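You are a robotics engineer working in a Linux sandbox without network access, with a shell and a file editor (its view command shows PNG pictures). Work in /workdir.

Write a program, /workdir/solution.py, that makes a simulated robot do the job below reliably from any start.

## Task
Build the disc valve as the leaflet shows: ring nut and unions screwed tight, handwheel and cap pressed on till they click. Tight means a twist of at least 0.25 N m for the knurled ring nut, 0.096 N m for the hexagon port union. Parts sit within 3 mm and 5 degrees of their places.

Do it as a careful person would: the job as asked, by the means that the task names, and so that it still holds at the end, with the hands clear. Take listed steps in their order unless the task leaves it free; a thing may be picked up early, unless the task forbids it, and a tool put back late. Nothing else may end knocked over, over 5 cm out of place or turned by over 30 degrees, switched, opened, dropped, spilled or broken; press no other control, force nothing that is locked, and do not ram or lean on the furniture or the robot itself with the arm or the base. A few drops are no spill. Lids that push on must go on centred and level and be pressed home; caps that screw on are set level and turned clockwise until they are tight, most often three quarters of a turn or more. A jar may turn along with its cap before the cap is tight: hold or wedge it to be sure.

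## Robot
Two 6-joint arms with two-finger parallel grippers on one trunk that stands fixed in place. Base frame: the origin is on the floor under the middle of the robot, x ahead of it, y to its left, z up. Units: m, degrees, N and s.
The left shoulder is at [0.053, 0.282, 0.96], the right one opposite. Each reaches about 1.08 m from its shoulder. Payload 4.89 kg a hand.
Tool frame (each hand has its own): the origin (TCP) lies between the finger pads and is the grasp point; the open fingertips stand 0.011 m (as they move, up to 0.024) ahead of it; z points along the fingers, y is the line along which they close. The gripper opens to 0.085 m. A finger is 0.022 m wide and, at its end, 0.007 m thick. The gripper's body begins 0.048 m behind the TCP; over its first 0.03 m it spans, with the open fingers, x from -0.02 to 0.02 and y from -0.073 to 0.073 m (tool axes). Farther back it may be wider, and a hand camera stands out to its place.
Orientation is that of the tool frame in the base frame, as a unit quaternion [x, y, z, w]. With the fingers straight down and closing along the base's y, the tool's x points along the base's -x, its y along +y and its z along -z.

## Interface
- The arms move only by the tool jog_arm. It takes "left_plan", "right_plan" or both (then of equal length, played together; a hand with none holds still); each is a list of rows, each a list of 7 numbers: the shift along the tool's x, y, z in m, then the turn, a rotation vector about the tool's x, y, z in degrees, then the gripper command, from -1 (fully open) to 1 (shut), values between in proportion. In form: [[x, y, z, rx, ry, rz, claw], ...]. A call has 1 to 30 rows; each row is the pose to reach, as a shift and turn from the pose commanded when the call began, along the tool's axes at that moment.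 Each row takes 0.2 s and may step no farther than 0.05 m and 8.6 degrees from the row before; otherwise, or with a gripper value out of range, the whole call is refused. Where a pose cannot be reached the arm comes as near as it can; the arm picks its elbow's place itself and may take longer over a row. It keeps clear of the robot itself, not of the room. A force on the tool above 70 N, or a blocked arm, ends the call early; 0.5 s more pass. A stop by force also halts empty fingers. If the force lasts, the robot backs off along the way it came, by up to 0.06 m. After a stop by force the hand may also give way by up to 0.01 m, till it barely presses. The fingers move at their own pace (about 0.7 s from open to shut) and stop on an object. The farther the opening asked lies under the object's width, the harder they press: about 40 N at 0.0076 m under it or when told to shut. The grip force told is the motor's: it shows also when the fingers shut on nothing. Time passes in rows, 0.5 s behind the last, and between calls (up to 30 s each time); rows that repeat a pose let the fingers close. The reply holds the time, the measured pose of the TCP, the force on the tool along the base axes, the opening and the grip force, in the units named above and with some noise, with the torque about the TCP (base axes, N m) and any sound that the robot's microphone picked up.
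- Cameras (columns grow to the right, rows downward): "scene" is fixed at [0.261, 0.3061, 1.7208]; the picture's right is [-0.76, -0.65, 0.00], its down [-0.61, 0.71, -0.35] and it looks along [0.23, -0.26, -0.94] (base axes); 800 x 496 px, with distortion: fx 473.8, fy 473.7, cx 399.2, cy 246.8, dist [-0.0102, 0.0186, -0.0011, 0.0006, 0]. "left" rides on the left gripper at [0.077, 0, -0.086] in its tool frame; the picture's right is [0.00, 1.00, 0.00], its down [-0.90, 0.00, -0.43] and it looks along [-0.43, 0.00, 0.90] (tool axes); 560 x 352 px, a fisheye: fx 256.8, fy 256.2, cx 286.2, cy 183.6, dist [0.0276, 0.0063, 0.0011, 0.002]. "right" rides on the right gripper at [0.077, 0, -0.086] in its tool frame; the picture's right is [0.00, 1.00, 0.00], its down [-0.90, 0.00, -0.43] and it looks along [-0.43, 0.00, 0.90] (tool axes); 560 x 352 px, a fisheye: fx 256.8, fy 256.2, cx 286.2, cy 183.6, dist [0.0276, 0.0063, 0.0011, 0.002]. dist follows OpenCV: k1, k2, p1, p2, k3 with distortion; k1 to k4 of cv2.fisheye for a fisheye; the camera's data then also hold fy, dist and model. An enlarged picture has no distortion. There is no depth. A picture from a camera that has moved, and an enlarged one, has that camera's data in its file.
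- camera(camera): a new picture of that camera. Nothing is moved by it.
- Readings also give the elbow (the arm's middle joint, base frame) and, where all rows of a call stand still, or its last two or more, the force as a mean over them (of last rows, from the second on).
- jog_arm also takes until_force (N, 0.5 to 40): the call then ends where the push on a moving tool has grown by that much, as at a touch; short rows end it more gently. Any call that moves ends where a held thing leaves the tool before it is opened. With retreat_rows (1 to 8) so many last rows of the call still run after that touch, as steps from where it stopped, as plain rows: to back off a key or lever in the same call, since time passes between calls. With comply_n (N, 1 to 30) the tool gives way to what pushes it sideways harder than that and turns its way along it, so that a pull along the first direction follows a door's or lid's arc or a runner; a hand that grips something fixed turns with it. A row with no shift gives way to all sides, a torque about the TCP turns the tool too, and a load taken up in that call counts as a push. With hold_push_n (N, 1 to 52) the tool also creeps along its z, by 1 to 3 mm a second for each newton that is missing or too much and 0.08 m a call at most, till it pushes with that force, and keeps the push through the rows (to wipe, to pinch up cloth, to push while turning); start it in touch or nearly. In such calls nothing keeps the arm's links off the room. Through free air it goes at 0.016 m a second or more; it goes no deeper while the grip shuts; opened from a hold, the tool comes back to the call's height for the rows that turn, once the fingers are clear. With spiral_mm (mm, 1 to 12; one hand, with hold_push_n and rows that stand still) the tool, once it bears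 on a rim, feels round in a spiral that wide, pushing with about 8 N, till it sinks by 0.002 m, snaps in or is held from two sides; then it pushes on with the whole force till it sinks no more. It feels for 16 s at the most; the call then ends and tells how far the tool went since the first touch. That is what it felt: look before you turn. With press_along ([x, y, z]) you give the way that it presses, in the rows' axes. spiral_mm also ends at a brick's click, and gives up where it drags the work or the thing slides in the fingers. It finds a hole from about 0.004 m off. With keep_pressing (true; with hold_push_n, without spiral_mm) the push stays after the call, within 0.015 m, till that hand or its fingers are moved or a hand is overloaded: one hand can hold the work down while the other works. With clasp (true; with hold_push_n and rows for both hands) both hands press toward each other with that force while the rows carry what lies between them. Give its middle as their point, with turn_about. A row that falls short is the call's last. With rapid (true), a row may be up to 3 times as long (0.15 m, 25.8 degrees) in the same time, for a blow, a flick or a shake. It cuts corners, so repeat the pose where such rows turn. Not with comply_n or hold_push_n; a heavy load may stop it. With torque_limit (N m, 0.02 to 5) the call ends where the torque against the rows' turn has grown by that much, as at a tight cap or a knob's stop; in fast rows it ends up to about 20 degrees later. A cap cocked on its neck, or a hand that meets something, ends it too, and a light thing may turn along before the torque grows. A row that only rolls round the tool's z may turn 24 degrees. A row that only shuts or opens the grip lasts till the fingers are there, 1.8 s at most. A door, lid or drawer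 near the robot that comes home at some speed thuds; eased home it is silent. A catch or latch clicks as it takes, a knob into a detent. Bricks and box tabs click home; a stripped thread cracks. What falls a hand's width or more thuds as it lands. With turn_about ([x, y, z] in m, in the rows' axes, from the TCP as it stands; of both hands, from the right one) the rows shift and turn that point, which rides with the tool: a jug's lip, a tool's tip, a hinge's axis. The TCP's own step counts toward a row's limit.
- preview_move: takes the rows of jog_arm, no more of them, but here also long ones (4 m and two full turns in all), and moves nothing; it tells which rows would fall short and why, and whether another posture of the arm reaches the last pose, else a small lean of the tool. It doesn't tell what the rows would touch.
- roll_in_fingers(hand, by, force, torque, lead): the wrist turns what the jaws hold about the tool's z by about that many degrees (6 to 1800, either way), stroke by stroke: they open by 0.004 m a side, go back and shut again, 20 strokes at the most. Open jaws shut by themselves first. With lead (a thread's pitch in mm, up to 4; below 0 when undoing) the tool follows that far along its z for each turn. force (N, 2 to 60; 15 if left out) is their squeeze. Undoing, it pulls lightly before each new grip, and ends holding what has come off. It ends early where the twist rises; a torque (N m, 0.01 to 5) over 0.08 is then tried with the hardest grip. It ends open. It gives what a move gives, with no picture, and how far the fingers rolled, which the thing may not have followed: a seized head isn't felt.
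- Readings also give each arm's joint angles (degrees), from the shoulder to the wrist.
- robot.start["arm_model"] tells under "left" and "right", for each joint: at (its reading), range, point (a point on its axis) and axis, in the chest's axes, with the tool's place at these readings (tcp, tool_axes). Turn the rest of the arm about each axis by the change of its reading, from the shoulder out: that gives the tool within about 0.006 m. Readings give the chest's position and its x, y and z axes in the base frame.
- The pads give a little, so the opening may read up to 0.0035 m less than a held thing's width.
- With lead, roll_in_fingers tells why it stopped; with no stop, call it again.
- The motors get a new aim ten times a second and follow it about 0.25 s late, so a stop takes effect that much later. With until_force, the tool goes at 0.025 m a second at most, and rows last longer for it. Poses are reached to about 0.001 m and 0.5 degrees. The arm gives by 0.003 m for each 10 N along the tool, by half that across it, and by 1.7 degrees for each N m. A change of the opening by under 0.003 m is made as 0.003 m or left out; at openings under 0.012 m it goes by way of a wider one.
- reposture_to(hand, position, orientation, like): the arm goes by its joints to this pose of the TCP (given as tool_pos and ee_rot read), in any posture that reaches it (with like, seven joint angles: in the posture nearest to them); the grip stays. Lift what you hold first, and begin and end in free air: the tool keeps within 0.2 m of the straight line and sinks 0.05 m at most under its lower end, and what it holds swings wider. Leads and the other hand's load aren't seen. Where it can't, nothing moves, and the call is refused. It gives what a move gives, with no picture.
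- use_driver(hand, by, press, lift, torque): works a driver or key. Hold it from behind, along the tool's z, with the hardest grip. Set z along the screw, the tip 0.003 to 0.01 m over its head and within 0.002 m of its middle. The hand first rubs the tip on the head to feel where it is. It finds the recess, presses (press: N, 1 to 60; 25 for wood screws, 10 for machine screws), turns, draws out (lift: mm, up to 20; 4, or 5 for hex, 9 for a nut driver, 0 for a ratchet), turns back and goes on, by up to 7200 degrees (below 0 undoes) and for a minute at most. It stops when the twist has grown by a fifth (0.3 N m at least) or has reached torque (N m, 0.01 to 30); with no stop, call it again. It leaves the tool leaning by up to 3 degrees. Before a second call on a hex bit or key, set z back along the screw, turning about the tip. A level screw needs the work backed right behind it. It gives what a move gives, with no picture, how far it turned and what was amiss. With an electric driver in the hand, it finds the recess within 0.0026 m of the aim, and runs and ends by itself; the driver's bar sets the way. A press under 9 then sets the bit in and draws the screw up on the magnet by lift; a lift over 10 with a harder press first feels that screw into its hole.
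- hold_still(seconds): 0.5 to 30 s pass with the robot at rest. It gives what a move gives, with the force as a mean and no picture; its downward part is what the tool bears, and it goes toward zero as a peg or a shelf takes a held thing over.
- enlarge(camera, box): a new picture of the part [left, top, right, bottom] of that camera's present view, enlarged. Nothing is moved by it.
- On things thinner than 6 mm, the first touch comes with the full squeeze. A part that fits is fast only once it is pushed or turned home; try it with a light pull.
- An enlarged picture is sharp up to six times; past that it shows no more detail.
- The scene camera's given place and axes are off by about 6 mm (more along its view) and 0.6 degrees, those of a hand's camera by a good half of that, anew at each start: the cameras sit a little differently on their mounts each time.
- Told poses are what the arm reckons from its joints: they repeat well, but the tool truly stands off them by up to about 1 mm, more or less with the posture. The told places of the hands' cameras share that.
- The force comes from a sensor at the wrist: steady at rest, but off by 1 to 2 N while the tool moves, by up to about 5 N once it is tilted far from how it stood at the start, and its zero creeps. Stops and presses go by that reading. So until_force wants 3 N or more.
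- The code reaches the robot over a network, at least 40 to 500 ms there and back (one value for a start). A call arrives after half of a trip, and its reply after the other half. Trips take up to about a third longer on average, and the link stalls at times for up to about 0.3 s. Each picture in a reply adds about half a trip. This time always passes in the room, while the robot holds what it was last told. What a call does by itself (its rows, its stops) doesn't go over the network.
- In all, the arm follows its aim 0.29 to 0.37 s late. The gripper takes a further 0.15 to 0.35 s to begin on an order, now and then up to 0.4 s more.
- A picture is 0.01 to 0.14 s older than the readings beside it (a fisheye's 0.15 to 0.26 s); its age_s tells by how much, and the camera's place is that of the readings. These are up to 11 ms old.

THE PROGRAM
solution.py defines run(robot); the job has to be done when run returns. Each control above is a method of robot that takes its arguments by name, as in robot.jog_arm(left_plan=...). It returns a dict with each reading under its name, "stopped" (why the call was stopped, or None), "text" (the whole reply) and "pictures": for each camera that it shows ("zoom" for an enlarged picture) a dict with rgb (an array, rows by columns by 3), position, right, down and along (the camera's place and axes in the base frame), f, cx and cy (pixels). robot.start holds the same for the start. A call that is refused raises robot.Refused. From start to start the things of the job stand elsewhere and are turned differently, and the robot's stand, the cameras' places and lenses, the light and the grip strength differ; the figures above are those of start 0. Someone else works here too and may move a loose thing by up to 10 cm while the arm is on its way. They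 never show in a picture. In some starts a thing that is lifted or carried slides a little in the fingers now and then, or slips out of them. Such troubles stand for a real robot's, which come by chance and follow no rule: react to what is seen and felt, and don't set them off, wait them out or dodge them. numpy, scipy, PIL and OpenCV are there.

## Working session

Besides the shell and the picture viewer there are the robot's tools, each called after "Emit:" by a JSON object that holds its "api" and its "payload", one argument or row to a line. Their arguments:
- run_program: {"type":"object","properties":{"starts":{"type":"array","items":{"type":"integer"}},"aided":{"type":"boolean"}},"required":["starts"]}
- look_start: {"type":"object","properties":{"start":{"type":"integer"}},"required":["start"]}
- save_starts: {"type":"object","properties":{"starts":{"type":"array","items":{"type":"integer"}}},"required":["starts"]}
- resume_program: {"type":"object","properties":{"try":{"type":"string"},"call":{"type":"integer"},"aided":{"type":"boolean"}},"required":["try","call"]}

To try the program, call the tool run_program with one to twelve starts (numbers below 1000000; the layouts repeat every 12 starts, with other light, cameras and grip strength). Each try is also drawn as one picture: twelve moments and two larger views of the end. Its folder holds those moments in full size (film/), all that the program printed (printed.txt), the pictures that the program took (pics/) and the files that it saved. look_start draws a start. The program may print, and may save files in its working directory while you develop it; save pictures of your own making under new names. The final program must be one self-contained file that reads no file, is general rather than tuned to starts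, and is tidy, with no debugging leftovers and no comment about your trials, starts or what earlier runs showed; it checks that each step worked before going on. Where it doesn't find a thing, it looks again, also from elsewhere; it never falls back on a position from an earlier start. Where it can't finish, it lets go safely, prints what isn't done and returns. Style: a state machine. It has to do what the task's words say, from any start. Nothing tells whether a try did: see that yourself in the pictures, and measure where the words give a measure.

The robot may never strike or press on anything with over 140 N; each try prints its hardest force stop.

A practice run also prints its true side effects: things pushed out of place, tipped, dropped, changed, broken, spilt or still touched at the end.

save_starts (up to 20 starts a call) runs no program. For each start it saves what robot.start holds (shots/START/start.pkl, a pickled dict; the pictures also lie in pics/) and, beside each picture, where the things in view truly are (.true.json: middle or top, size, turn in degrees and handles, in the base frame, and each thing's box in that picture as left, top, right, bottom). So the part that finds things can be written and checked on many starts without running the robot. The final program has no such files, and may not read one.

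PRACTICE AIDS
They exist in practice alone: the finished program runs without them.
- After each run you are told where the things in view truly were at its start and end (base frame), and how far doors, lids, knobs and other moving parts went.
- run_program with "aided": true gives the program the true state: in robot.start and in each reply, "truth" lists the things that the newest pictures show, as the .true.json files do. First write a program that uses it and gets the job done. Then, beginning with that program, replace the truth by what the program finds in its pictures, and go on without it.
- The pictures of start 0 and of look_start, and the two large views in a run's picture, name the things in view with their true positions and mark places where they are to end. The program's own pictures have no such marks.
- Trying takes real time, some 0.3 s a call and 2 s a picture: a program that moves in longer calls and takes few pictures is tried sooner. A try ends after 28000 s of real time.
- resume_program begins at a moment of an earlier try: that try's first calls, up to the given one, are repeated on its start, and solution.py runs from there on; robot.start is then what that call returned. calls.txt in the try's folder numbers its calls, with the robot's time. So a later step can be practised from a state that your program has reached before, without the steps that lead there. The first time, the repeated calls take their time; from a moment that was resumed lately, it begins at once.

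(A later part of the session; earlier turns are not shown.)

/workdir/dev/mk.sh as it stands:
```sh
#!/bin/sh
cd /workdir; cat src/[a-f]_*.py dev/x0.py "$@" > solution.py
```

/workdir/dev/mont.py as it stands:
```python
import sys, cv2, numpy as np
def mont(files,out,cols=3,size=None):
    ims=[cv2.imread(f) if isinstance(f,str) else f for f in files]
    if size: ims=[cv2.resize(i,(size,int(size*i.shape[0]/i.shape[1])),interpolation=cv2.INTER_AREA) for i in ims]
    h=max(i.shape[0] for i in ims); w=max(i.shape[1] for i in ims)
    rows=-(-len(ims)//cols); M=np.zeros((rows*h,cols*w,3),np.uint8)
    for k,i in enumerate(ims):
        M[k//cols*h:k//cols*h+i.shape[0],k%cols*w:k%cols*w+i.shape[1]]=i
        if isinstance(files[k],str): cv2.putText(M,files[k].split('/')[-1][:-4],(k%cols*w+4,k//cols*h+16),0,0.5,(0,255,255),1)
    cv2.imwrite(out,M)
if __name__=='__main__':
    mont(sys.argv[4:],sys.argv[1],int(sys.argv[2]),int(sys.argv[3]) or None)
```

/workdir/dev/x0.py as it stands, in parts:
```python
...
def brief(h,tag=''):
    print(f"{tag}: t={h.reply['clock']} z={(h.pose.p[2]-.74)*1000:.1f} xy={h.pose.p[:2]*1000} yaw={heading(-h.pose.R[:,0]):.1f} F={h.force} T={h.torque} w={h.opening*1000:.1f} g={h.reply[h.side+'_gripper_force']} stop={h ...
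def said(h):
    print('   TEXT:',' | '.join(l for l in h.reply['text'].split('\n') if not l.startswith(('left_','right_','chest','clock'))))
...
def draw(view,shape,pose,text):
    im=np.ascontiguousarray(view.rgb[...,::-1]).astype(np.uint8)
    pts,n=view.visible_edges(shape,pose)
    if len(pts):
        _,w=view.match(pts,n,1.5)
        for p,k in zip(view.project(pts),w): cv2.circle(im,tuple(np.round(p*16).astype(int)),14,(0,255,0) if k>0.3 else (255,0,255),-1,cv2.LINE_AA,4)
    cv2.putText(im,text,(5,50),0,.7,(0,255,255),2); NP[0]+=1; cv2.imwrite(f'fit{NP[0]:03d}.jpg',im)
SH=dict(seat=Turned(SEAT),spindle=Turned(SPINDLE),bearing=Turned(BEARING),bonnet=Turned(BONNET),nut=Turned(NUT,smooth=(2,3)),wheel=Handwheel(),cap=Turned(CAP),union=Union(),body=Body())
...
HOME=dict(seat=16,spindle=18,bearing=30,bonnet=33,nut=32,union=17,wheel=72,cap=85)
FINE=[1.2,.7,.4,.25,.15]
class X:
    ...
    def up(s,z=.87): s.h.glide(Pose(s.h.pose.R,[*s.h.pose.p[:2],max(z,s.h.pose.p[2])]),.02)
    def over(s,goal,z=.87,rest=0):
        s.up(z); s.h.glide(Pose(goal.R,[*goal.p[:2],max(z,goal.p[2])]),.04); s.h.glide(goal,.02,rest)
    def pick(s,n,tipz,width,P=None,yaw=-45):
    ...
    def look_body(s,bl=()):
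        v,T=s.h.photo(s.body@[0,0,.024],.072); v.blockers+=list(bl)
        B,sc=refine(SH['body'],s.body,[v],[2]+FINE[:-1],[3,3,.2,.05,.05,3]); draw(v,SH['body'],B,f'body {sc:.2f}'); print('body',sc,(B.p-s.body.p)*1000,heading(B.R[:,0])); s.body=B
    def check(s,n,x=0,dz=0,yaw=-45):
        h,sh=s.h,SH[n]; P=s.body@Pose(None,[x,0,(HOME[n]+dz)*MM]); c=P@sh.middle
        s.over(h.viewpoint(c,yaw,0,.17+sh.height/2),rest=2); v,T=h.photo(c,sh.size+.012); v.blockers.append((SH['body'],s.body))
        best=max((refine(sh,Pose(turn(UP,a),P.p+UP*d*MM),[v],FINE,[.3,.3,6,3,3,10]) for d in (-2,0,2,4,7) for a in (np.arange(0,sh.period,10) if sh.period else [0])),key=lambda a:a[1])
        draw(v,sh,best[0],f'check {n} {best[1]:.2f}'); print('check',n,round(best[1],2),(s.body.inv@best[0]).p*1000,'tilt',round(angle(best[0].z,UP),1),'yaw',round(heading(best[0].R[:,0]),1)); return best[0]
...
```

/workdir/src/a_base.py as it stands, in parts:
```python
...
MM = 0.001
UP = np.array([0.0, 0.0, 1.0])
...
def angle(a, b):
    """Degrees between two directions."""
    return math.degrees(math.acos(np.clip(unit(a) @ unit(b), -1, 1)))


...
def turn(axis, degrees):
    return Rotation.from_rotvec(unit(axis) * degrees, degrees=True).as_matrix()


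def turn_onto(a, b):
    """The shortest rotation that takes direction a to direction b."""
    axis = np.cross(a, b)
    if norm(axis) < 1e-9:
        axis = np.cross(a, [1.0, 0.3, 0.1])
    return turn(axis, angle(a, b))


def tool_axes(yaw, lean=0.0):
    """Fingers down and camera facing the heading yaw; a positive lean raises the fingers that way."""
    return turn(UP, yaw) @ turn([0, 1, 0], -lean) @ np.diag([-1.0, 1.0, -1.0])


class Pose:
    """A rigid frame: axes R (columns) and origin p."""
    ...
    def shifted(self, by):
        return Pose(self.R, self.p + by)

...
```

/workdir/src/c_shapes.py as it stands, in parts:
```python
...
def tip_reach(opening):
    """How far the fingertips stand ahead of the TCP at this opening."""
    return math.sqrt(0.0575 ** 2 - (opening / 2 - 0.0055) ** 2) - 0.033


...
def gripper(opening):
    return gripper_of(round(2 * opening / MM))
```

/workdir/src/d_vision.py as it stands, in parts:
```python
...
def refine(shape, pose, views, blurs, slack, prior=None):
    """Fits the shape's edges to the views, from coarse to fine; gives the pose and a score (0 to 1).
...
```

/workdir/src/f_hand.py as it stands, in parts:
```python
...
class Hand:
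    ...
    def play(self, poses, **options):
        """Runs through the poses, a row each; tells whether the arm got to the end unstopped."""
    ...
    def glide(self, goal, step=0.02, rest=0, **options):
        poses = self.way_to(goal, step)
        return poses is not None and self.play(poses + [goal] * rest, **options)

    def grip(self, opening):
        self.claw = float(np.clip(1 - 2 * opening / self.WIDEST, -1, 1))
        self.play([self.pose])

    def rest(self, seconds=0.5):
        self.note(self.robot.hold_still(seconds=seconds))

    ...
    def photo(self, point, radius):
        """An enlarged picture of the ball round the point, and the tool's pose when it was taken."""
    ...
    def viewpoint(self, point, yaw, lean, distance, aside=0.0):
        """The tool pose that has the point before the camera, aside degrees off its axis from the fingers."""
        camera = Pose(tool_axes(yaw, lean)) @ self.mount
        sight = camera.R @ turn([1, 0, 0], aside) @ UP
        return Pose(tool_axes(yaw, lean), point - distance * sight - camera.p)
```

Emit:
{"api": "resume_program", "payload": {
  "try": "017_start0",
  "call": 248,
  "aided": true
}}

```text
start 0: the program ran to its end; ended at 503 s after 45 calls; force stops 0; side effects: none; picture: runs/018_start0/film.png
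truly, at the start (base frame, m): blue valve body middle [0.514, 0.05, 0.759], turned -134.0 degrees; white valve seat middle [0.604, 0.021, 0.761], turned 126.0 degrees; slotted valve spindle middle [0.566, -0.141, 0.781], turned -24.0 degrees; bronze thrust bearing middle [0.423, 0.047, 0.763], turned -79.0 degrees; brass valve bonnet middle [0.614, -0.093, 0.771], turned 148.0 degrees; knurled ring nut middle [0.363, 0.124, 0.747], turned 145.0 degrees; hexagon port union middle [0.431, 0.141, 0.749], turned 135.0 degrees; hexagon port union middle [0.314, 0.056, 0.748], turned 37.0 degrees; red valve handwheel middle [0.484, -0.091, 0.765], turned 135.0 degrees; white handwheel cap middle [0.474, 0.213, 0.748], turned 29.0 degrees; steel plug gauge middle [0.547, 0.229, 0.78], turned 169.0 degrees; steel ring gauge middle [0.619, 0.308, 0.751], turned -121.0 degrees; wooden gauge case middle [0.704, 0.136, 0.753], turned -135.0 degrees; disc valve leaflet middle [0.778, -0.127, 0.873], turned -135.0 degrees; black kit board middle [0.587, -0.066, 0.748], turned -135.0 degrees; black kit board middle [0.434, 0.088, 0.748], turned -135.0 degrees
truly, at the end (base frame, m): blue valve body middle [0.509, 0.059, 0.759], turned -148.0 degrees; slotted valve spindle middle [0.508, 0.059, 0.791], turned -38.0 degrees; brass valve bonnet middle [0.509, 0.059, 0.787], turned 133.0 degrees; knurled ring nut middle [0.509, 0.059, 0.78], turned 116.0 degrees; hexagon port union middle [0.431, 0.141, 0.749], turned 135.0 degrees; hexagon port union middle [0.555, 0.088, 0.771], turned 62.0 degrees; red valve handwheel middle [0.484, -0.091, 0.765], turned 135.0 degrees; white handwheel cap middle [0.474, 0.213, 0.748], turned 29.0 degrees; black kit board middle [0.434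, 0.088, 0.748], turned -135.0 degrees; steel plug gauge middle [0.547, 0.229, 0.78], turned 169.0 degrees; wooden gauge case middle [0.704, 0.136, 0.753], turned -135.0 degrees; black kit board middle [0.587, -0.066, 0.748], turned -135.0 degrees; steel ring gauge middle [0.619, 0.308, 0.751], turned -121.0 degrees; disc valve leaflet middle [0.778, -0.127, 0.873], turned -135.0 degrees
grip: t=407.4 z=64.5 xy=[553.9  88. ] yaw=129.7 F=[0.3  0.33 0.23] T=[ 0.   -0.04  0.02] w=12.4 g=39.9 stop=None
turn: t=412.8 z=63.4 xy=[553.9  87.7] yaw=-170.4 F=[-0.7  0.   3.3] T=[ 0.07 -0.01  0.03] w=12.4 g=40.0 stop=None
  union 0.72 [-53.77  -0.02  20.01] 18.4
grip: t=428.4 z=63.8 xy=[554.2  87.6] yaw=129.9 F=[-0.6  -0.79  0.04] T=[ 0.12 -0.06  0.01] w=12.4 g=39.5 stop=None
turn: t=433.6 z=62.5 xy=[554.2  87.8] yaw=-170.4 F=[-1.1 -0.2  5. ] T=[ 0.09 -0.01  0.03] w=12.4 g=39.9 stop=None
  union 0.73 [-53.74   0.13  19.05] 17.8
grip: t=449.1 z=62.4 xy=[553.9  87.5] yaw=129.7 F=[ 0.47 -0.65 -0.28] T=[0.08 0.09 0.02] w=12.4 g=39.7 stop=None
turn: t=454.4 z=61.4 xy=[554.   87.6] yaw=-170.2 F=[-1.1 -0.7  3.4] T=[ 0.16 -0.07  0.03] w=12.4 g=39.6 stop=None
  union 0.71 [-53.69   0.15  17.85] 17.9
grip: t=469.9 z=61.2 xy=[554.2  87.8] yaw=130.1 F=[-0.89 -0.39  1.23] T=[ 0.02 -0.11  0.01] w=12.4 g=39.6 stop=None
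turn: t=473.7 z=60.4 xy=[554.  88.] yaw=-41.9 F=[-0.3  0.5  0.2] T=[-0.03 -0.07 -0.11] w=12.4 g=39.8 stop=stopped in row 14 (left hand): the torque grew by the amount asked; the commanded pose is now the measured one
  union 0.7 [-54.04  -0.03  17.05] 14.2
hex: t=485.9 z=50.1 xy=[554.1  87.9] yaw=73.9 F=[-0.14 -0.71  0.14] T=[ 0.09 -0.03  0.01] w=16.8 g=40.0 stop=None
turn: t=487.6 z=50.1 xy=[554.1  87.9] yaw=72.3 F=[-0.1  -0.41  0.63] T=[0.02 0.   0.17] w=16.8 g=40.6 stop=None
turn: t=489.2 z=50.1 xy=[554.3  87.7] yaw=70.4 F=[ 0.18 -0.85  0.56] T=[ 0.09 -0.05  0.17] w=16.8 g=39.7 stop=None
turn: t=491.0 z=50.1 xy=[554.5  87.5] yaw=68.4 F=[ 0.44 -0.41  0.52] T=[-0.04 -0.09  0.2 ] w=16.8 g=40.0 stop=None
turn: t=492.6 z=50.3 xy=[554.5  87.5] yaw=66.5 F=[ 0.66 -0.48  0.11] T=[0.01 0.01 0.17] w=17.2 g=40.2 stop=None
turn: t=494.3 z=50.3 xy=[554.4  87.8] yaw=64.2 F=[ 1.4  -1.52  0.34] T=[-0.09 -0.09  0.15] w=17.2 g=40.6 stop=None
turn: t=495.9 z=50.3 xy=[554.7  87.6] yaw=62.5 F=[ 0.25 -1.1   0.69] T=[ 0.   -0.07  0.17] w=17.2 g=39.7 stop=None
turn: t=497.6 z=50.3 xy=[554.2  87.9] yaw=60.2 F=[ 1.12 -1.77  0.72] T=[0.07 0.01 0.22] w=17.2 g=40.0 stop=None
  union 0.67 [-54.24   0.38  17.15] 1.6
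body 0.08711202923781469 [-0.87  1.92 -0.02] -137.58127622354885
```

```bash
cd /workdir; tail -3 runs/018_start0/calls.txt; cat > dev/x2.py <<'E'
def run(robot):
    s=X(robot); h=s.h; h.rest(); s.body=Pose(turn(UP,-148),[.509,.059,s.body.p[2]]); sh=SH['wheel']
    built=lambda:[(SH['nut'],s.body@Pose(None,[0,0,.033])),(SH['bonnet'],s.body@Pose(None,[0,0,.033])),(SH['spindle'],s.body@Pose(None,[0,0,.018]))]
    s.up(.9); s.over(h.viewpoint(s.body.p,-45,0,.22),.9,2); s.look_body(built()); s.look_body(built())
    s.pick('wheel',6,42); s.up(.9)
    n='wheel'
    def home():
        z=s.held.z; R=turn_onto(tool_axes(-45)@z,UP)@tool_axes(-45)
        return Pose(R,s.body@[0,0,HOME[n]*MM]-R@s.held.p)
    def measure(entry):
        s.over(home().shifted(UP*(entry-HOME[n]+12)*MM),.91,rest=2)
        v,T=h.photo(h.pose@s.held@sh.middle,sh.size+.008); v.camera=h.mount; v.blockers=[(gripper(h.opening+.001),Pose())]
        H,sc=refine(sh,s.held,[v],FINE,[1.5,.3,1,.5,2,5]); draw(v,sh,H,f'held {n} {sc:.2f}'); print('held',sc,(H.p-s.held.p)*1000,angle(H.z,s.held.z),angle(H.z,-UP)); s.held=H
        s.look_body([(sh,h.pose@H)]+built())
    measure(84); G=home()
    h.glide(G.shifted(UP*.014),.005,1); brief(h,'above')
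    h.glide(G.shifted(-UP*.002),.002,until_force=8); brief(h,'touch'); said(h); print('above home',(h.pose.p-G.p)*1000)
    h.grip(.052); h.glide(h.pose.shifted(UP*.025),.01,2)
    s.check('wheel')
    top=s.body@[0,0,.091]; t=tip_reach(.026)
    h.grip(.026); s.over(Pose(tool_axes(-45),top+UP*(t+.012)),.9)
    h.glide(Pose(tool_axes(-45),top+UP*(t-.002)),.002,until_force=4); brief(h,'touch'); print('tip',(h.pose.p[2]-t-s.body.p[2])*1000)
    for f in (10,16,22,28,34,40):
        h.play([h.pose]*8,hold_push_n=f); brief(h,f'press {f}'); said(h); print('tip',(h.pose.p[2]-t-s.body.p[2])*1000)
        if 'click' in h.reply['text']: break
    h.glide(h.pose.shifted(UP*.025),.01); s.check('wheel')
E
sh dev/mk.sh dev/x2.py
```

```text
291 501.2 s jog_arm
292 501.4 s enlarge
293 502.4 s enlarge
```

Emit:
{"api": "resume_program", "payload": {
  "try": "018_start0",
  "call": 293,
  "aided": true
}}

```text
start 0: the program ran to its end; ended at 572 s after 45 calls; force stops 0; side effects: none; picture: runs/019_start0/film.png
truly, at the start (base frame, m): blue valve body middle [0.514, 0.05, 0.759], turned -134.0 degrees; white valve seat middle [0.604, 0.021, 0.761], turned 126.0 degrees; slotted valve spindle middle [0.566, -0.141, 0.781], turned -24.0 degrees; bronze thrust bearing middle [0.423, 0.047, 0.763], turned -79.0 degrees; brass valve bonnet middle [0.614, -0.093, 0.771], turned 148.0 degrees; knurled ring nut middle [0.363, 0.124, 0.747], turned 145.0 degrees; hexagon port union middle [0.431, 0.141, 0.749], turned 135.0 degrees; hexagon port union middle [0.314, 0.056, 0.748], turned 37.0 degrees; red valve handwheel middle [0.484, -0.091, 0.765], turned 135.0 degrees; white handwheel cap middle [0.474, 0.213, 0.748], turned 29.0 degrees;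 steel plug gauge middle [0.547, 0.229, 0.78], turned 169.0 degrees; steel ring gauge middle [0.619, 0.308, 0.751], turned -121.0 degrees; wooden gauge case middle [0.704, 0.136, 0.753], turned -135.0 degrees; disc valve leaflet middle [0.778, -0.127, 0.873], turned -135.0 degrees; black kit board middle [0.587, -0.066, 0.748], turned -135.0 degrees; black kit board middle [0.434, 0.088, 0.748], turned -135.0 degrees
truly, at the end (base frame, m): blue valve body middle [0.509, 0.059, 0.759], turned -148.0 degrees; slotted valve spindle middle [0.509, 0.059, 0.791], turned -38.0 degrees; brass valve bonnet middle [0.509, 0.059, 0.787], turned 133.0 degrees; knurled ring nut middle [0.509, 0.059, 0.78], turned 116.0 degrees; hexagon port union middle [0.431, 0.141, 0.749], turned 135.0 degrees; hexagon port union middle [0.555, 0.088, 0.771], turned 62.0 degrees; red valve handwheel middle [0.509, 0.059, 0.822], turned 135.0 degrees; white handwheel cap middle [0.474, 0.213, 0.748], turned 29.0 degrees; black kit board middle [0.434, 0.088, 0.748], turned -135.0 degrees; steel plug gauge middle [0.547, 0.229, 0.78], turned 169.0 degrees; black kit board middle [0.587, -0.066, 0.748], turned -135.0 degrees; wooden gauge case middle [0.704, 0.136, 0.753], turned -135.0 degrees; steel ring gauge middle [0.619, 0.308, 0.751], turned -121.0 degrees; disc valve leaflet middle [0.778, -0.127, 0.873], turned -135.0 degrees
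body 0.5811432360833472 [-0.57  0.47  0.13] -148.3124781475598
body 0.5789495987451997 [-0.08  0.07 -0.02] -148.33634015385616
pick wheel: t=523.5 z=44.9 xy=[484.  -90.9] yaw=-44.7 F=[-0.76 -0.41 -0.05] T=[ 0.08 -0.13  0.01] w=42.0 g=39.0 stop=None
held 0.6243785543712072 [-0.14 -0.26  0.  ] 0.11272547771157139 0.31448039972436415
body 0.5971235406500227 [ 0.04 -0.1   0.08] -148.31294998726966
above: t=533.4 z=115.2 xy=[508.8  59.3] yaw=-45.3 F=[-0.9 -0.4  0.1] T=[ 0.05 -0.11  0.02] w=42.0 g=38.4 stop=None
touch: t=535.8 z=102.2 xy=[509.3  59.2] yaw=-44.9 F=[-1.1 -0.1  5.2] T=[0.11 0.   0.01] w=42.0 g=39.5 stop=None
   TEXT: left joints allow a turn about the tool's z of: [150.0, -190.0]
above home [0.6  0.11 0.83]
check wheel 0.74 [-0.44  0.11 72.86] tilt 0.2 yaw 15.5
touch: t=551.6 z=115.9 xy=[508.8  59.5] yaw=-44.9 F=[-0.6  0.2  0.7] T=[-0.02 -0.08  0.02] w=26.0 g=0.0 stop=stopped in row 8 (left hand): the force on the tool changed by as much as was asked; the commanded pose now lies on the row's line, as far along as the tool got
tip 91.58032468455268
press 10: t=554.0 z=115.8 xy=[508.9  59.4] yaw=-44.9 F=[-1.76  0.56  9.21] T=[0.07 0.05 0.01] w=26.0 g=0.3 stop=None
   TEXT: left joints allow a turn about the tool's z of: [150.0, -190.0]
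tip 91.4803246845527
press 16: t=556.5 z=115.7 xy=[508.9  59.5] yaw=-44.9 F=[-2.63  0.84 15.46] T=[0.05 0.03 0.02] w=26.4 g=1.2 stop=None
   TEXT: left joints allow a turn about the tool's z of: [150.0, -190.0]
tip 91.3803246845527
press 22: t=558.9 z=115.5 xy=[509.   59.6] yaw=-44.9 F=[-3.48  0.96 21.37] T=[0.02 0.11 0.02] w=26.4 g=2.4 stop=None
   TEXT: left joints allow a turn about the tool's z of: [150.0, -190.0]
tip 91.18032468455273
press 28: t=561.4 z=114.6 xy=[508.6  59.8] yaw=-44.9 F=[-3.99  2.11 26.73] T=[0.12 0.16 0.02] w=26.8 g=2.2 stop=None
   TEXT: left joints allow a turn about the tool's z of: [150.0, -190.0] | heard: snap
tip 90.28032468455271
press 34: t=564.5 z=114.9 xy=[507.9  58.9] yaw=-44.9 F=[-6.19  2.67 34.02] T=[0.14 0.4  0.01] w=24.4 g=8.7 stop=None
   TEXT: left joints allow a turn about the tool's z of: [150.0, -190.0]
tip 90.58032468455268
press 40: t=567.0 z=114.9 xy=[508.   58.9] yaw=-44.9 F=[-8.51  0.85 39.38] T=[0.16 0.43 0.02] w=24.4 g=8.5 stop=None
   TEXT: left joints allow a turn about the tool's z of: [150.0, -190.0]
tip 90.58032468455268
check wheel 0.74 [-0.36  0.45 71.51] tilt 0.2 yaw 15.5
```

```bash
cd /workdir; python3 dev/mont.py /tmp/m.png 4 380 runs/019_start0/fit*.jpg
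```

```text
(no output)
```

View /tmp/m.png

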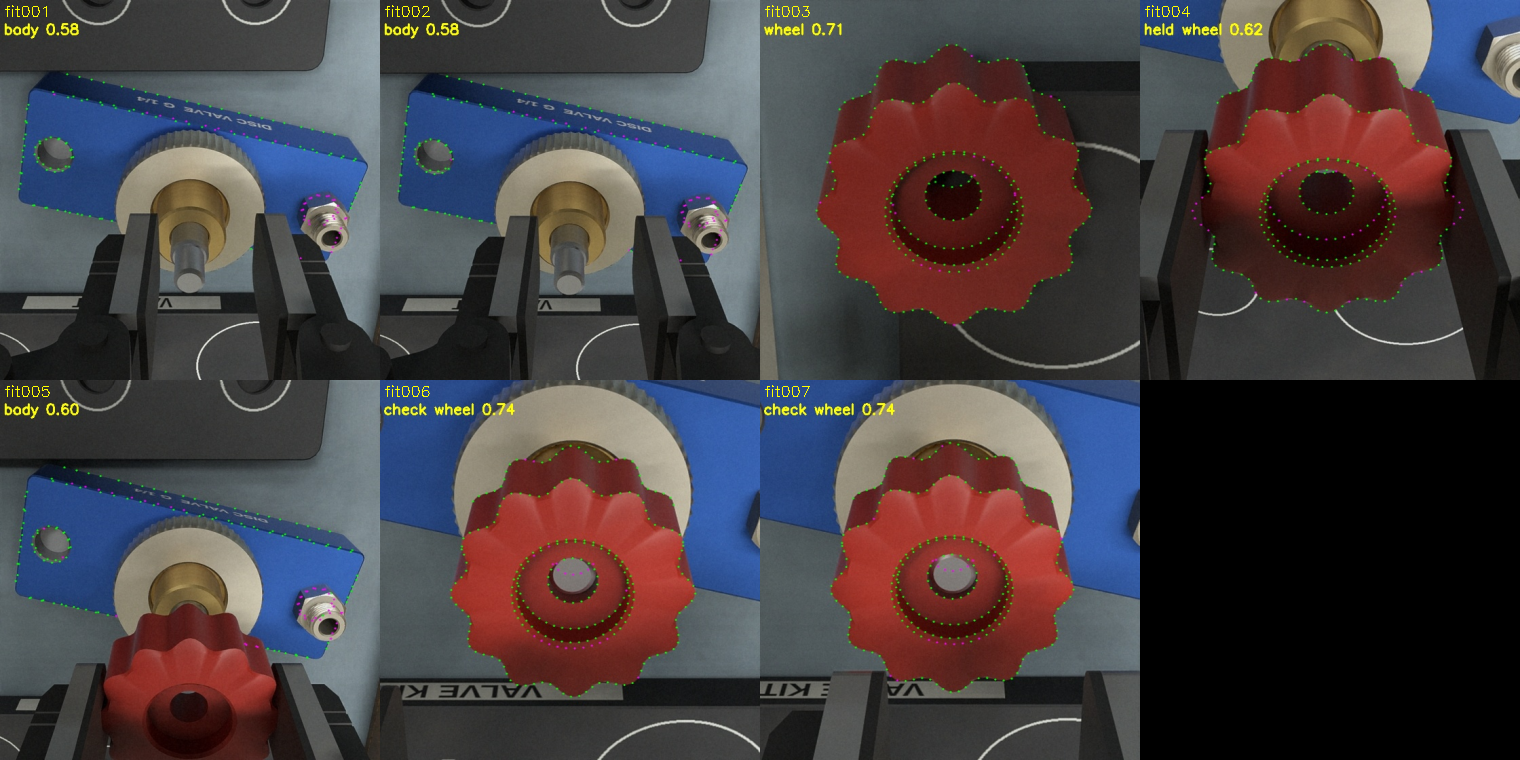

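```bash
cd /workdir; cat > dev/x2.py <<'E'
def run(robot):
    s=X(robot); h=s.h; h.rest(); s.body=Pose(turn(UP,-148.3),[.5085,.0595,s.body.p[2]])
    built=lambda:[(SH['nut'],s.body@Pose(None,[0,0,.033])),(SH['bonnet'],s.body@Pose(None,[0,0,.033])),(SH['spindle'],s.body@Pose(None,[0,0,.018]))]
    for n,tipz,w,entry,ptop,pw in (('wheel',6,42,84,91,.028),('cap',7,24,91,100,.006)):
        sh=SH[n]
        s.up(.91); s.pick(n,tipz,w); s.up(.91)
        def home():
            z=s.held.z; R=turn_onto(tool_axes(-45)@z,UP)@tool_axes(-45)
            return Pose(R,s.body@[0,0,HOME[n]*MM]-R@s.held.p)
        s.over(home().shifted(UP*(entry-HOME[n]+12)*MM),.91,rest=2)
        v,T=h.photo(h.pose@s.held@sh.middle,sh.size+.008); v.camera=h.mount; v.blockers=[(gripper(h.opening+.001),Pose())]
        H,sc=refine(sh,s.held,[v],FINE,[1.5,.3,1,.5,2,5]); draw(v,sh,H,f'held {n} {sc:.2f}'); print('held',sc,(H.p-s.held.p)*1000,angle(H.z,s.held.z),angle(H.z,-UP)); s.held=H
        s.look_body([(sh,h.pose@H)]+built()); G=home()
        h.glide(G.shifted(UP*(entry-HOME[n]+2)*MM),.005,1); brief(h,'above')
        h.glide(G.shifted(-UP*.002),.002,until_force=8); brief(h,'touch'); said(h); print('above home',(h.pose.p-G.p)*1000)
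        h.grip(w*MM+.01); h.glide(h.pose.shifted(UP*.025),.01,2)
        s.check(n)
        top=s.body@[0,0,ptop*MM]; t=tip_reach(pw)
        h.grip(pw); s.over(Pose(tool_axes(-45),top+UP*(t+.008)),.9)
        h.glide(Pose(tool_axes(-45),top+UP*(t-.002)),.002,until_force=4); brief(h,'touch'); print('tip',(h.pose.p[2]-t-s.body.p[2])*1000)
        for f in ((32,) if n=='wheel' else (8,12,16,20,25,30,36)):
            h.play([h.pose]*8,hold_push_n=f); brief(h,f'press {f}'); said(h); print('tip',(h.pose.p[2]-t-s.body.p[2])*1000)
            if 'snap' in h.reply['text']: break
        h.glide(h.pose.shifted(UP*.025),.01); s.check(n)
    print(h.reply.keys())
E
sh dev/mk.sh dev/x2.py
```

```text
(no output)
```

Emit:
{"api": "resume_program", "payload": {
  "try": "018_start0",
  "call": 293,
  "aided": true
}}

```text
start 0: the program ran to its end; ended at 603 s after 70 calls; force stops 0; side effects: none; picture: runs/020_start0/film.png
truly, at the start (base frame, m): blue valve body middle [0.514, 0.05, 0.759], turned -134.0 degrees; white valve seat middle [0.604, 0.021, 0.761], turned 126.0 degrees; slotted valve spindle middle [0.566, -0.141, 0.781], turned -24.0 degrees; bronze thrust bearing middle [0.423, 0.047, 0.763], turned -79.0 degrees; brass valve bonnet middle [0.614, -0.093, 0.771], turned 148.0 degrees; knurled ring nut middle [0.363, 0.124, 0.747], turned 145.0 degrees; hexagon port union middle [0.431, 0.141, 0.749], turned 135.0 degrees; hexagon port union middle [0.314, 0.056, 0.748], turned 37.0 degrees; red valve handwheel middle [0.484, -0.091, 0.765], turned 135.0 degrees; white handwheel cap middle [0.474, 0.213, 0.748], turned 29.0 degrees; steel plug gauge middle [0.547, 0.229, 0.78], turned 169.0 degrees; steel ring gauge middle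 [0.619, 0.308, 0.751], turned -121.0 degrees; wooden gauge case middle [0.704, 0.136, 0.753], turned -135.0 degrees; disc valve leaflet middle [0.778, -0.127, 0.873], turned -135.0 degrees; black kit board middle [0.587, -0.066, 0.748], turned -135.0 degrees; black kit board middle [0.434, 0.088, 0.748], turned -135.0 degrees
truly, at the end (base frame, m): blue valve body middle [0.509, 0.059, 0.759], turned -148.0 degrees; slotted valve spindle middle [0.509, 0.059, 0.791], turned -38.0 degrees; brass valve bonnet middle [0.509, 0.059, 0.787], turned 133.0 degrees; knurled ring nut middle [0.509, 0.059, 0.78], turned 116.0 degrees; hexagon port union middle [0.431, 0.141, 0.749], turned 135.0 degrees; hexagon port union middle [0.555, 0.088, 0.771], turned 62.0 degrees; red valve handwheel middle [0.509, 0.059, 0.822], turned 135.0 degrees; white handwheel cap middle [0.509, 0.059, 0.833], turned 28.0 degrees; black kit board middle [0.434, 0.088, 0.748], turned -135.0 degrees; steel plug gauge middle [0.547, 0.229, 0.78], turned 169.0 degrees; black kit board middle [0.587, -0.066, 0.748], turned -135.0 degrees; wooden gauge case middle [0.704, 0.136, 0.753], turned -135.0 degrees; steel ring gauge middle [0.619, 0.308, 0.751], turned -121.0 degrees; disc valve leaflet middle [0.778, -0.127, 0.873], turned -135.0 degrees
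 15.6
touch: t=546.1 z=115.8 xy=[508.5  58.9] yaw=-45.2 F=[-0.4 -0.8  1. ] T=[ 0.12 -0.07  0.  ] w=28.1 g=0.1 stop=stopped in row 5 (left hand): the force on the tool changed by as much as was asked; the commanded pose now lies on the row's line, as far along as the tool got
tip 91.67002522165357
press 32: t=549.2 z=114.5 xy=[509.1  58.7] yaw=-45.0 F=[-5.87  2.79 27.89] T=[0.31 0.2  0.02] w=26.0 g=7.4 stop=None
   TEXT: left joints allow a turn about the tool's z of: [150.0, -190.0] | heard: snap
tip 90.3700252216536
check wheel 0.76 [-0.21  0.29 71.64] tilt 0.2 yaw 15.6
pick cap: t=566.5 z=31.7 xy=[473.8 214.1] yaw=-44.7 F=[-0.48 -0.37 -0.29] T=[ 0.01 -0.09  0.02] w=24.0 g=39.5 stop=None
held 0.546577177308551 [-0.13  0.3  -0.08] 0.222029415144866 0.23817245767172987
body 0.6211714036915539 [-0.08  0.04  0.1 ] -148.29765108497986
above: t=576.5 z=125.1 xy=[508.2  60.6] yaw=-45.0 F=[-1.1 -0.7  0.4] T=[ 0.09 -0.15  0.01] w=24.0 g=40.0 stop=None
touch: t=578.6 z=118.1 xy=[507.9  59.7] yaw=-45.0 F=[-0.7 -0.1  8. ] T=[0.08 0.02 0.01] w=24.0 g=40.3 stop=None
   TEXT: left joints allow a turn about the tool's z of: [150.0, -190.0]
above home [ 0.14 -0.36  1.15]
check cap 0.78 [ 0.14  0.1  86.74] tilt 0.1 yaw 3.3
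touch: t=593.1 z=125.9 xy=[508.6  58.8] yaw=-45.0 F=[-1.5 -1.1  1.3] T=[ 0.18 -0.18  0.  ] w=6.4 g=0.0 stop=stopped in row 6 (left hand): the force on the tool changed by as much as was asked; the commanded pose now lies on the row's line, as far along as the tool got
tip 101.09016434282935
press 8: t=595.5 z=125.7 xy=[509.   58.6] yaw=-45.0 F=[-2.1  -0.28  7.06] T=[ 0.16 -0.11  0.  ] w=6.4 g=0.0 stop=None
   TEXT: left joints allow a turn about the tool's z of: [150.0, -190.0]
tip 100.89016434282938
press 12: t=598.0 z=124.9 xy=[509.   58.8] yaw=-45.0 F=[-2.45  0.32 10.84] T=[ 0.04 -0.08 -0.01] w=6.4 g=0.2 stop=None
   TEXT: left joints allow a turn about the tool's z of: [150.0, -190.0] | heard: snap
tip 100.09016434282935
check cap 0.75 [-0.22  0.07 85.31] tilt 0.1 yaw -3.0
dict_keys(['stopped', 'text', 'clock', 'left_tool_pos', 'left_ee_rot', 'left_contact_force', 'left_mean force', 'left_wrist_torque', 'left_opening', 'left_gripper_force', 'left_joint angles', 'left_elbow', 'right_tool_pos', 'right_ee_rot', 'right_contact_force', 'right_mean force', 'right_wrist_torque', 'right_opening', 'right_gripper_force', 'right_joint angles', 'right_elbow', "left joints allow a turn about the tool's z of", 'chest position', 'chest axes', 'truth', 'pictures'])
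```

```bash
cd /workdir; python3 dev/mont.py /tmp/m.png 5 300 runs/020_start0/fit*.jpg; cat runs/020_start0/printed.txt | cut -c1-220 | head -20
```

```text
pick wheel: t=518.1 z=44.0 xy=[483.7 -90.8] yaw=-45.0 F=[-0.61 -0.31 -0.53] T=[ 0.04 -0.06  0.01] w=42.0 g=39.2 stop=None
held 0.6512407427705097 [ 0.05 -0.15  0.22] 0.04786923864071988 0.3413846602682366
body 0.6269673325090933 [-0.04 -0.06  0.15] -148.32230548311884
above: t=528.2 z=114.6 xy=[508.8  59.1] yaw=-45.0 F=[-0.1  0.1 -0.8] T=[-0.01  0.    0.02] w=42.0 g=39.2 stop=None
touch: t=530.9 z=101.3 xy=[508.8  59.1] yaw=-45.1 F=[ 0.6 -1.2  6.3] T=[-0.02 -0.01  0.02] w=42.0 g=39.1 stop=None
   TEXT: left joints allow a turn about the tool's z of: [150.0, -190.0]
above home [ 0.34 -0.09  0.77]
check wheel 0.76 [ 0.02  0.3  72.74] tilt 0.2 yaw 15.6
touch: t=546.1 z=115.8 xy=[508.5  58.9] yaw=-45.2 F=[-0.4 -0.8  1. ] T=[ 0.12 -0.07  0.  ] w=28.1 g=0.1 stop=stopped in row 5 (left hand): the force on the tool changed by as much as was asked; the commanded pose now lie
tip 91.67002522165357
press 32: t=549.2 z=114.5 xy=[509.1  58.7] yaw=-45.0 F=[-5.87  2.79 27.89] T=[0.31 0.2  0.02] w=26.0 g=7.4 stop=None
   TEXT: left joints allow a turn about the tool's z of: [150.0, -190.0] | heard: snap
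tip 90.3700252216536
check wheel 0.76 [-0.21  0.29 71.64] tilt 0.2 yaw 15.6
pick cap: t=566.5 z=31.7 xy=[473.8 214.1] yaw=-44.7 F=[-0.48 -0.37 -0.29] T=[ 0.01 -0.09  0.02] w=24.0 g=39.5 stop=None
held 0.546577177308551 [-0.13  0.3  -0.08] 0.222029415144866 0.23817245767172987
body 0.6211714036915539 [-0.08  0.04  0.1 ] -148.29765108497986
above: t=576.5 z=125.1 xy=[508.2  60.6] yaw=-45.0 F=[-1.1 -0.7  0.4] T=[ 0.09 -0.15  0.01] w=24.0 g=40.0 stop=None
touch: t=578.6 z=118.1 xy=[507.9  59.7] yaw=-45.0 F=[-0.7 -0.1  8. ] T=[0.08 0.02 0.01] w=24.0 g=40.3 stop=None
   TEXT: left joints allow a turn about the tool's z of: [150.0, -190.0]
```

View /tmp/m.png

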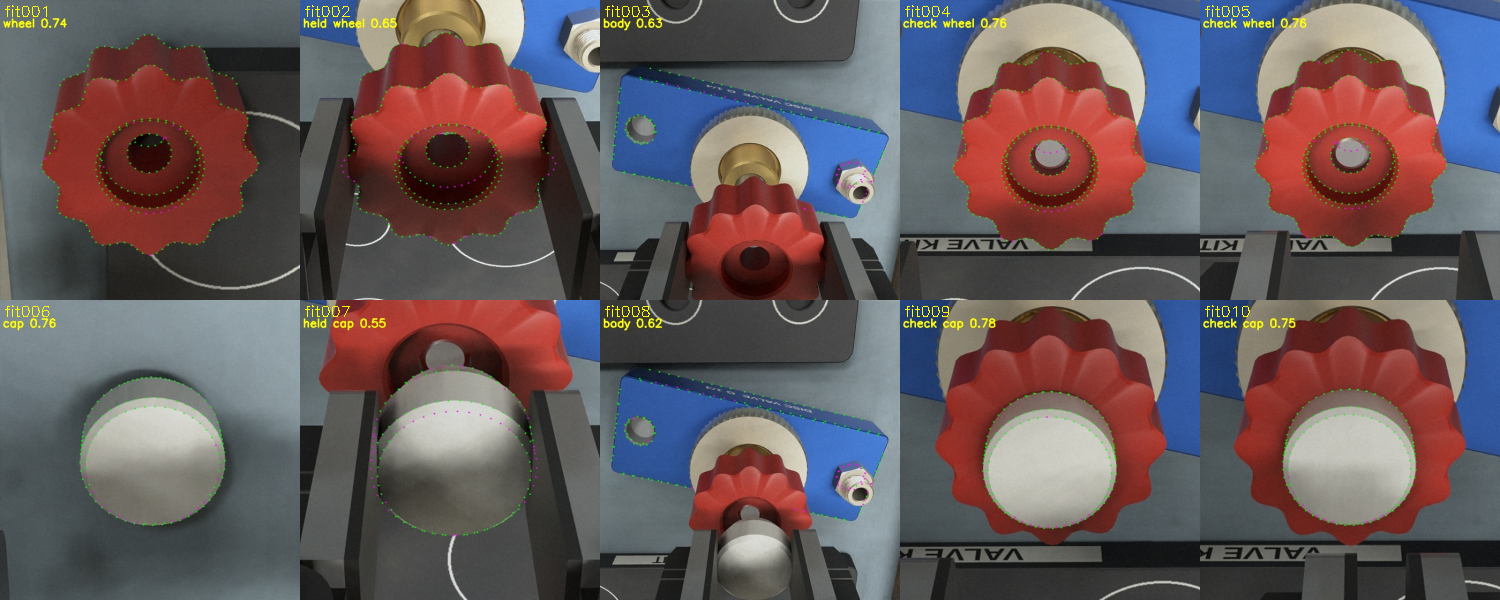

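```bash
cd /workdir
python3 dev/mont.py /tmp/m.png 3 640 $(for i in 0 1 2 3 4 5 6 7 8 9 10 11; do echo shots/$i/pics/000_scene.png; done)
```

```text
(no output)
```

View /tmp/m.png

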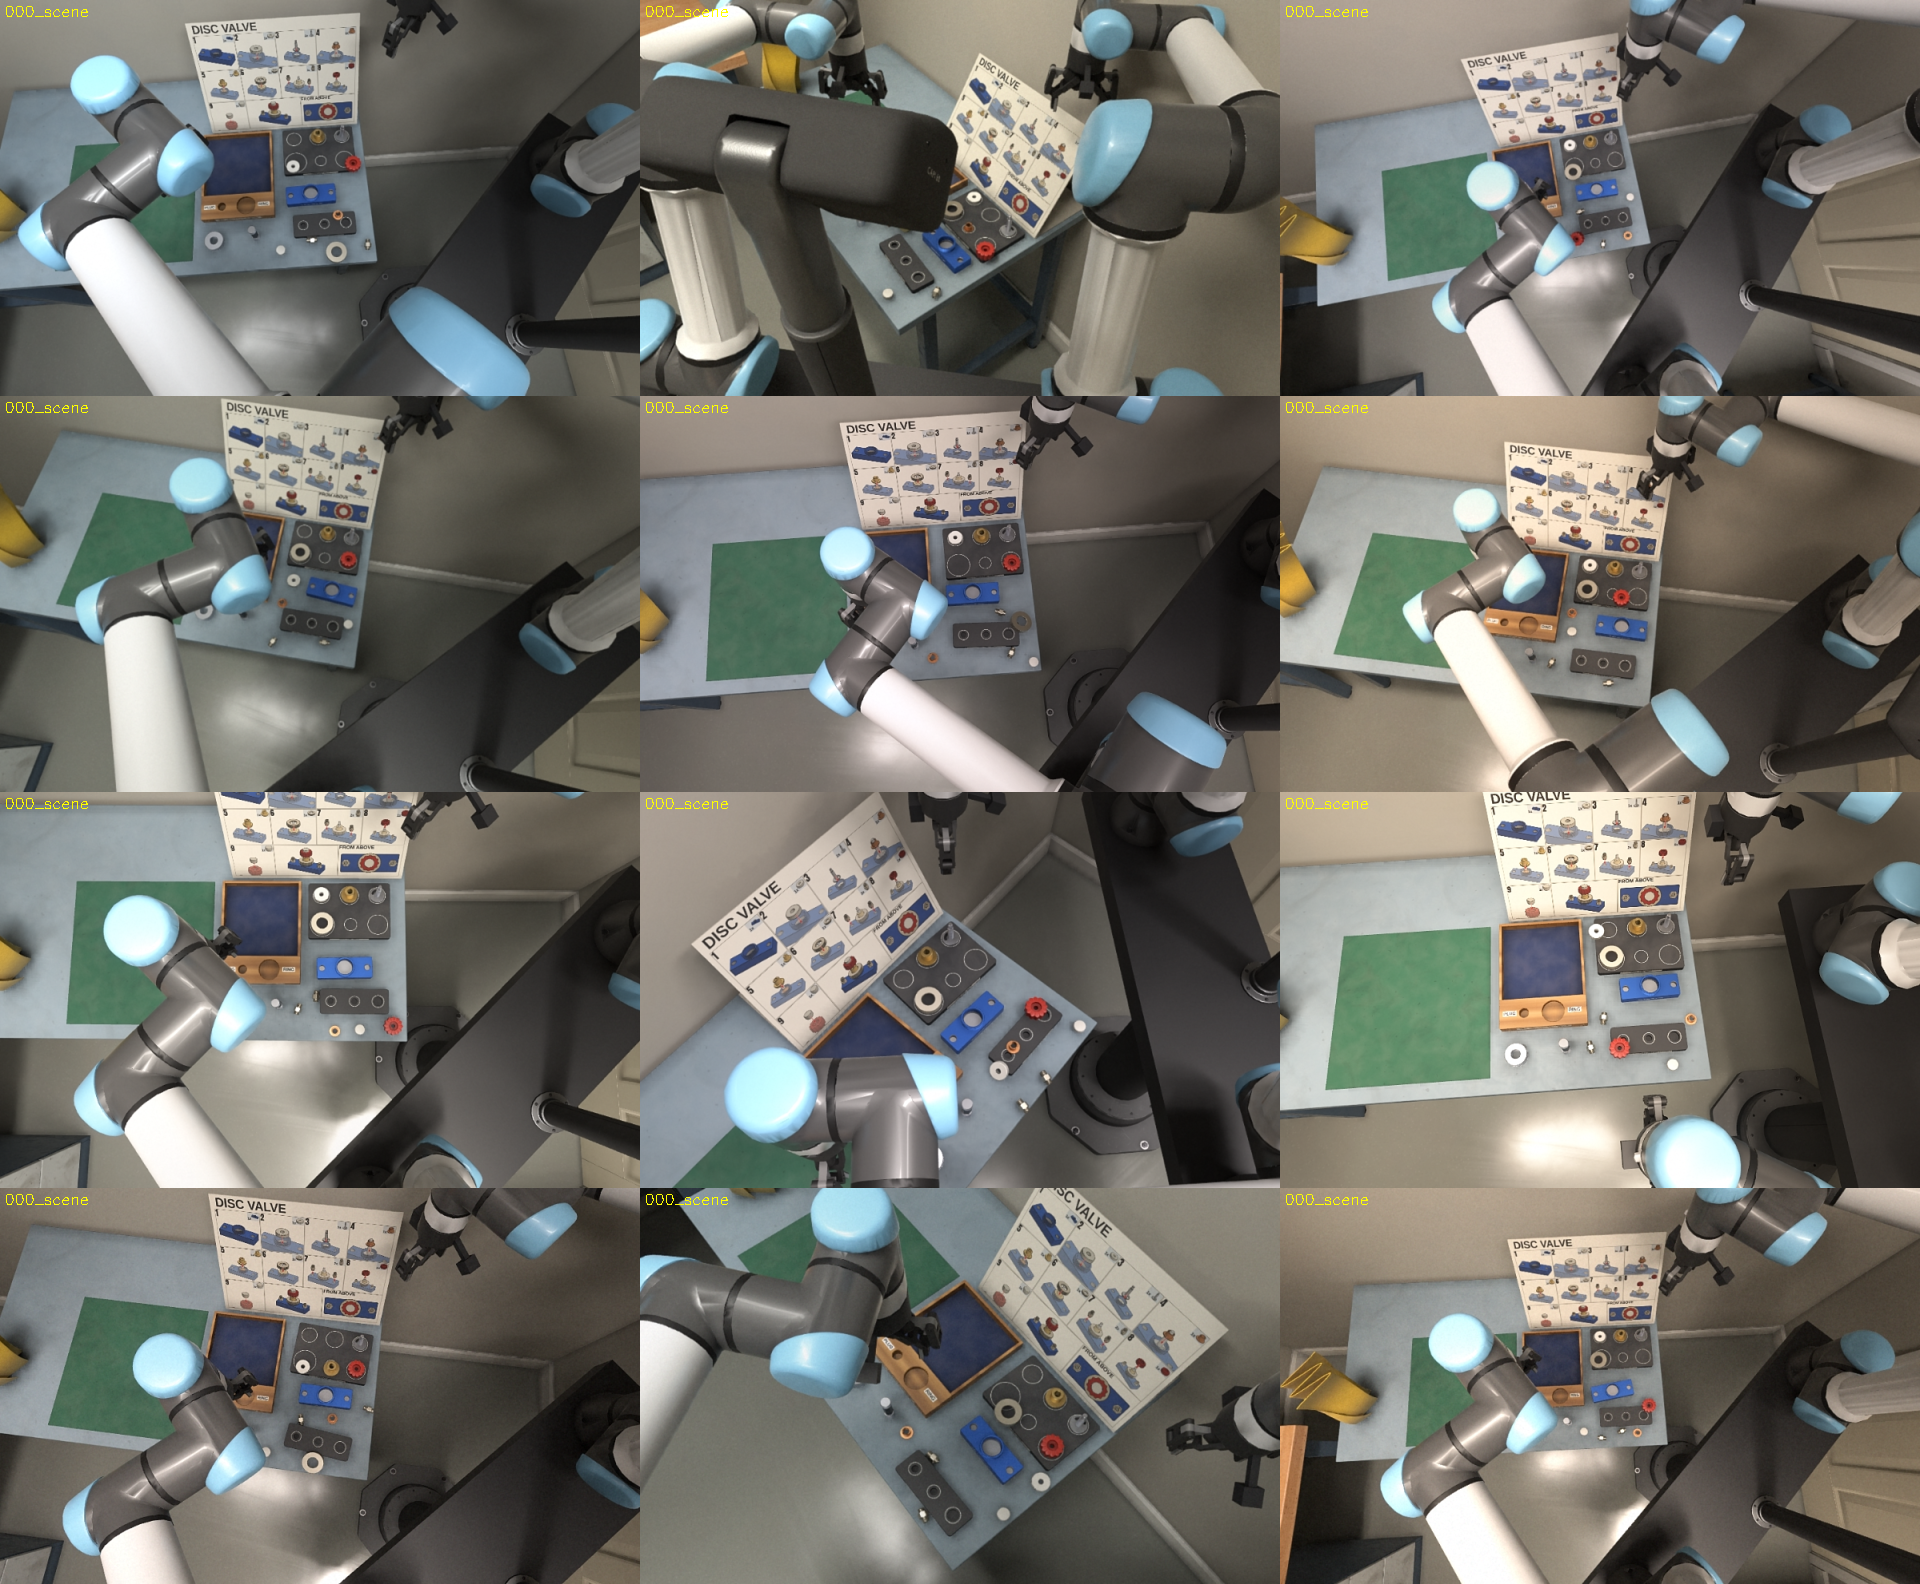

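```bash
cd /workdir; python3 dev/mont.py /tmp/m.png 4 480 $(for i in 0 1 4 7 8 10; do echo shots/$i/pics/000_left.png shots/$i/pics/000_right.png; done); python3 - <<'E'
import pickle,json,numpy as np,glob
np.set_printoptions(precision=3,suppress=True)
for i in list(range(12))+[12,13,20,100]:
    s=pickle.load(open(f'shots/{i}/start.pkl','rb'))
    T={}
    for f in glob.glob(f'shots/{i}/pics/*.true.json'):
        for t in json.load(open(f))['things']: T[(t['name'],tuple(t['size']))]=t
    g=lambda n:[(t['centre'],t['yaw'],t['foot_top_z']) for k,t in T.items() if n in k[0]]
    print(i,np.array(s['left_tool_pos']),np.array(s['right_tool_pos']),s['chest position'],'body',g('body'),'leaf',g('leaflet'))
E
```

```text
0 [0.655 0.255 1.039] [ 0.529 -0.292  1.032] [0.0001, 0.0, 0.96] body [([0.514, 0.05, 0.759], -134.0, [0.74, 0.778])] leaf [([0.778, -0.127, 0.873], -135.0, [0.74, 1.005])]
1 [0.649 0.23  1.033] [ 0.662 -0.257  1.073] [-0.0001, -0.0003, 0.9599] body [([0.492, 0.002, 0.759], -134.0, [0.74, 0.778])] leaf [([0.778, -0.127, 0.873], -135.0, [0.74, 1.005])]
2 [0.535 0.166 0.998] [ 0.506 -0.24   1.028] [0.0002, -0.0001, 0.9601] body [([0.47, -0.007, 0.759], -136.0, [0.74, 0.778])] leaf [([0.742, -0.162, 0.873], -135.0, [0.74, 1.005])]
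3 [0.53  0.182 1.034] [ 0.595 -0.288  1.031] [0.0001, -0.0, 0.9601] body [([0.467, -0.001, 0.759], 39.0, [0.74, 0.778])] leaf [([0.778, -0.127, 0.873], -135.0, [0.74, 1.005])]
4 [0.643 0.339 1.057] [ 0.603 -0.114  1.07 ] [-0.0, 0.0001, 0.9599] body [([0.558, 0.142, 0.759], -136.0, [0.74, 0.778])] leaf [([0.813, -0.021, 0.873], -135.0, [0.74, 1.005])]
5 [0.575 0.263 1.034] [ 0.54 -0.15  1.05] [-0.0001, 0.0, 0.9599] body [([0.401, 0.069, 0.759], -136.0, [0.74, 0.778])] leaf [([0.707, -0.056, 0.873], -135.0, [0.74, 1.005])]
6 [0.606 0.297 1.016] [ 0.532 -0.176  1.024] [-0.0, -0.0001, 0.9601] body [([0.464, 0.09, 0.759], 47.0, [0.74, 0.778])] leaf [([0.742, -0.092, 0.873], -135.0, [0.74, 1.005])]
7 [0.691 0.266 1.011] [ 0.518 -0.214  1.002] [-0.0, -0.0001, 0.96] body [([0.485, 0.019, 0.759], -139.0, [0.74, 0.778])] leaf [([0.742, -0.162, 0.873], -135.0, [0.74, 1.005])]
8 [ 0.56  -0.021  1.004] [ 0.384 -0.501  1.019] [-0.0, -0.0, 0.9599] body [([0.505, -0.351, 0.759], -179.0, [0.74, 0.778])] leaf [([0.61, -0.64, 0.873], 180.0, [0.74, 1.005])]
9 [0.595 0.249 1.004] [ 0.592 -0.236  1.007] [-0.0001, -0.0001, 0.9602] body [([0.532, 0.059, 0.759], -135.0, [0.74, 0.778])] leaf [([0.815, -0.095, 0.873], -134.0, [0.74, 1.005])]
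10 [0.586 0.228 1.066] [ 0.505 -0.242  1.   ] [-0.0, -0.0, 0.9599] body [([0.532, 0.059, 0.759], -135.0, [0.74, 0.778])] leaf [([0.812, -0.096, 0.873], -135.0, [0.74, 1.005])]
11 [0.612 0.201 1.078] [ 0.511 -0.229  1.072] [-0.0001, -0.0001, 0.96] body [([0.477, 0.027, 0.759], 54.0, [0.74, 0.778])] leaf [([0.742, -0.162, 0.873], -135.0, [0.74, 1.005])]
12 [0.62  0.209 1.061] [ 0.63  -0.268  1.047] [-0.0, -0.0001, 0.9599] body [([0.514, 0.05, 0.759], -134.0, [0.74, 0.778])] leaf [([0.778, -0.127, 0.873], -135.0, [0.74, 1.005])]
13 [0.545 0.257 1.023] [ 0.537 -0.275  1.063] [-0.0001, 0.0, 0.9601] body [([0.492, 0.002, 0.759], -134.0, [0.74, 0.778])] leaf [([0.778, -0.127, 0.873], -135.0, [0.74, 1.005])]
20 [ 0.557 -0.058  1.081] [ 0.39  -0.594  1.01 ] [-0.0, -0.0002, 0.9599] body [([0.505, -0.351, 0.759], -179.0, [0.74, 0.778])] leaf [([0.61, -0.64, 0.873], 180.0, [0.74, 1.005])]
100 [0.606 0.305 1.037] [ 0.547 -0.122  0.984] [-0.0002, 0.0, 0.96] body [([0.558, 0.142, 0.759], -136.0, [0.74, 0.778])] leaf [([0.813, -0.021, 0.873], -135.0, [0.74, 1.005])]
```

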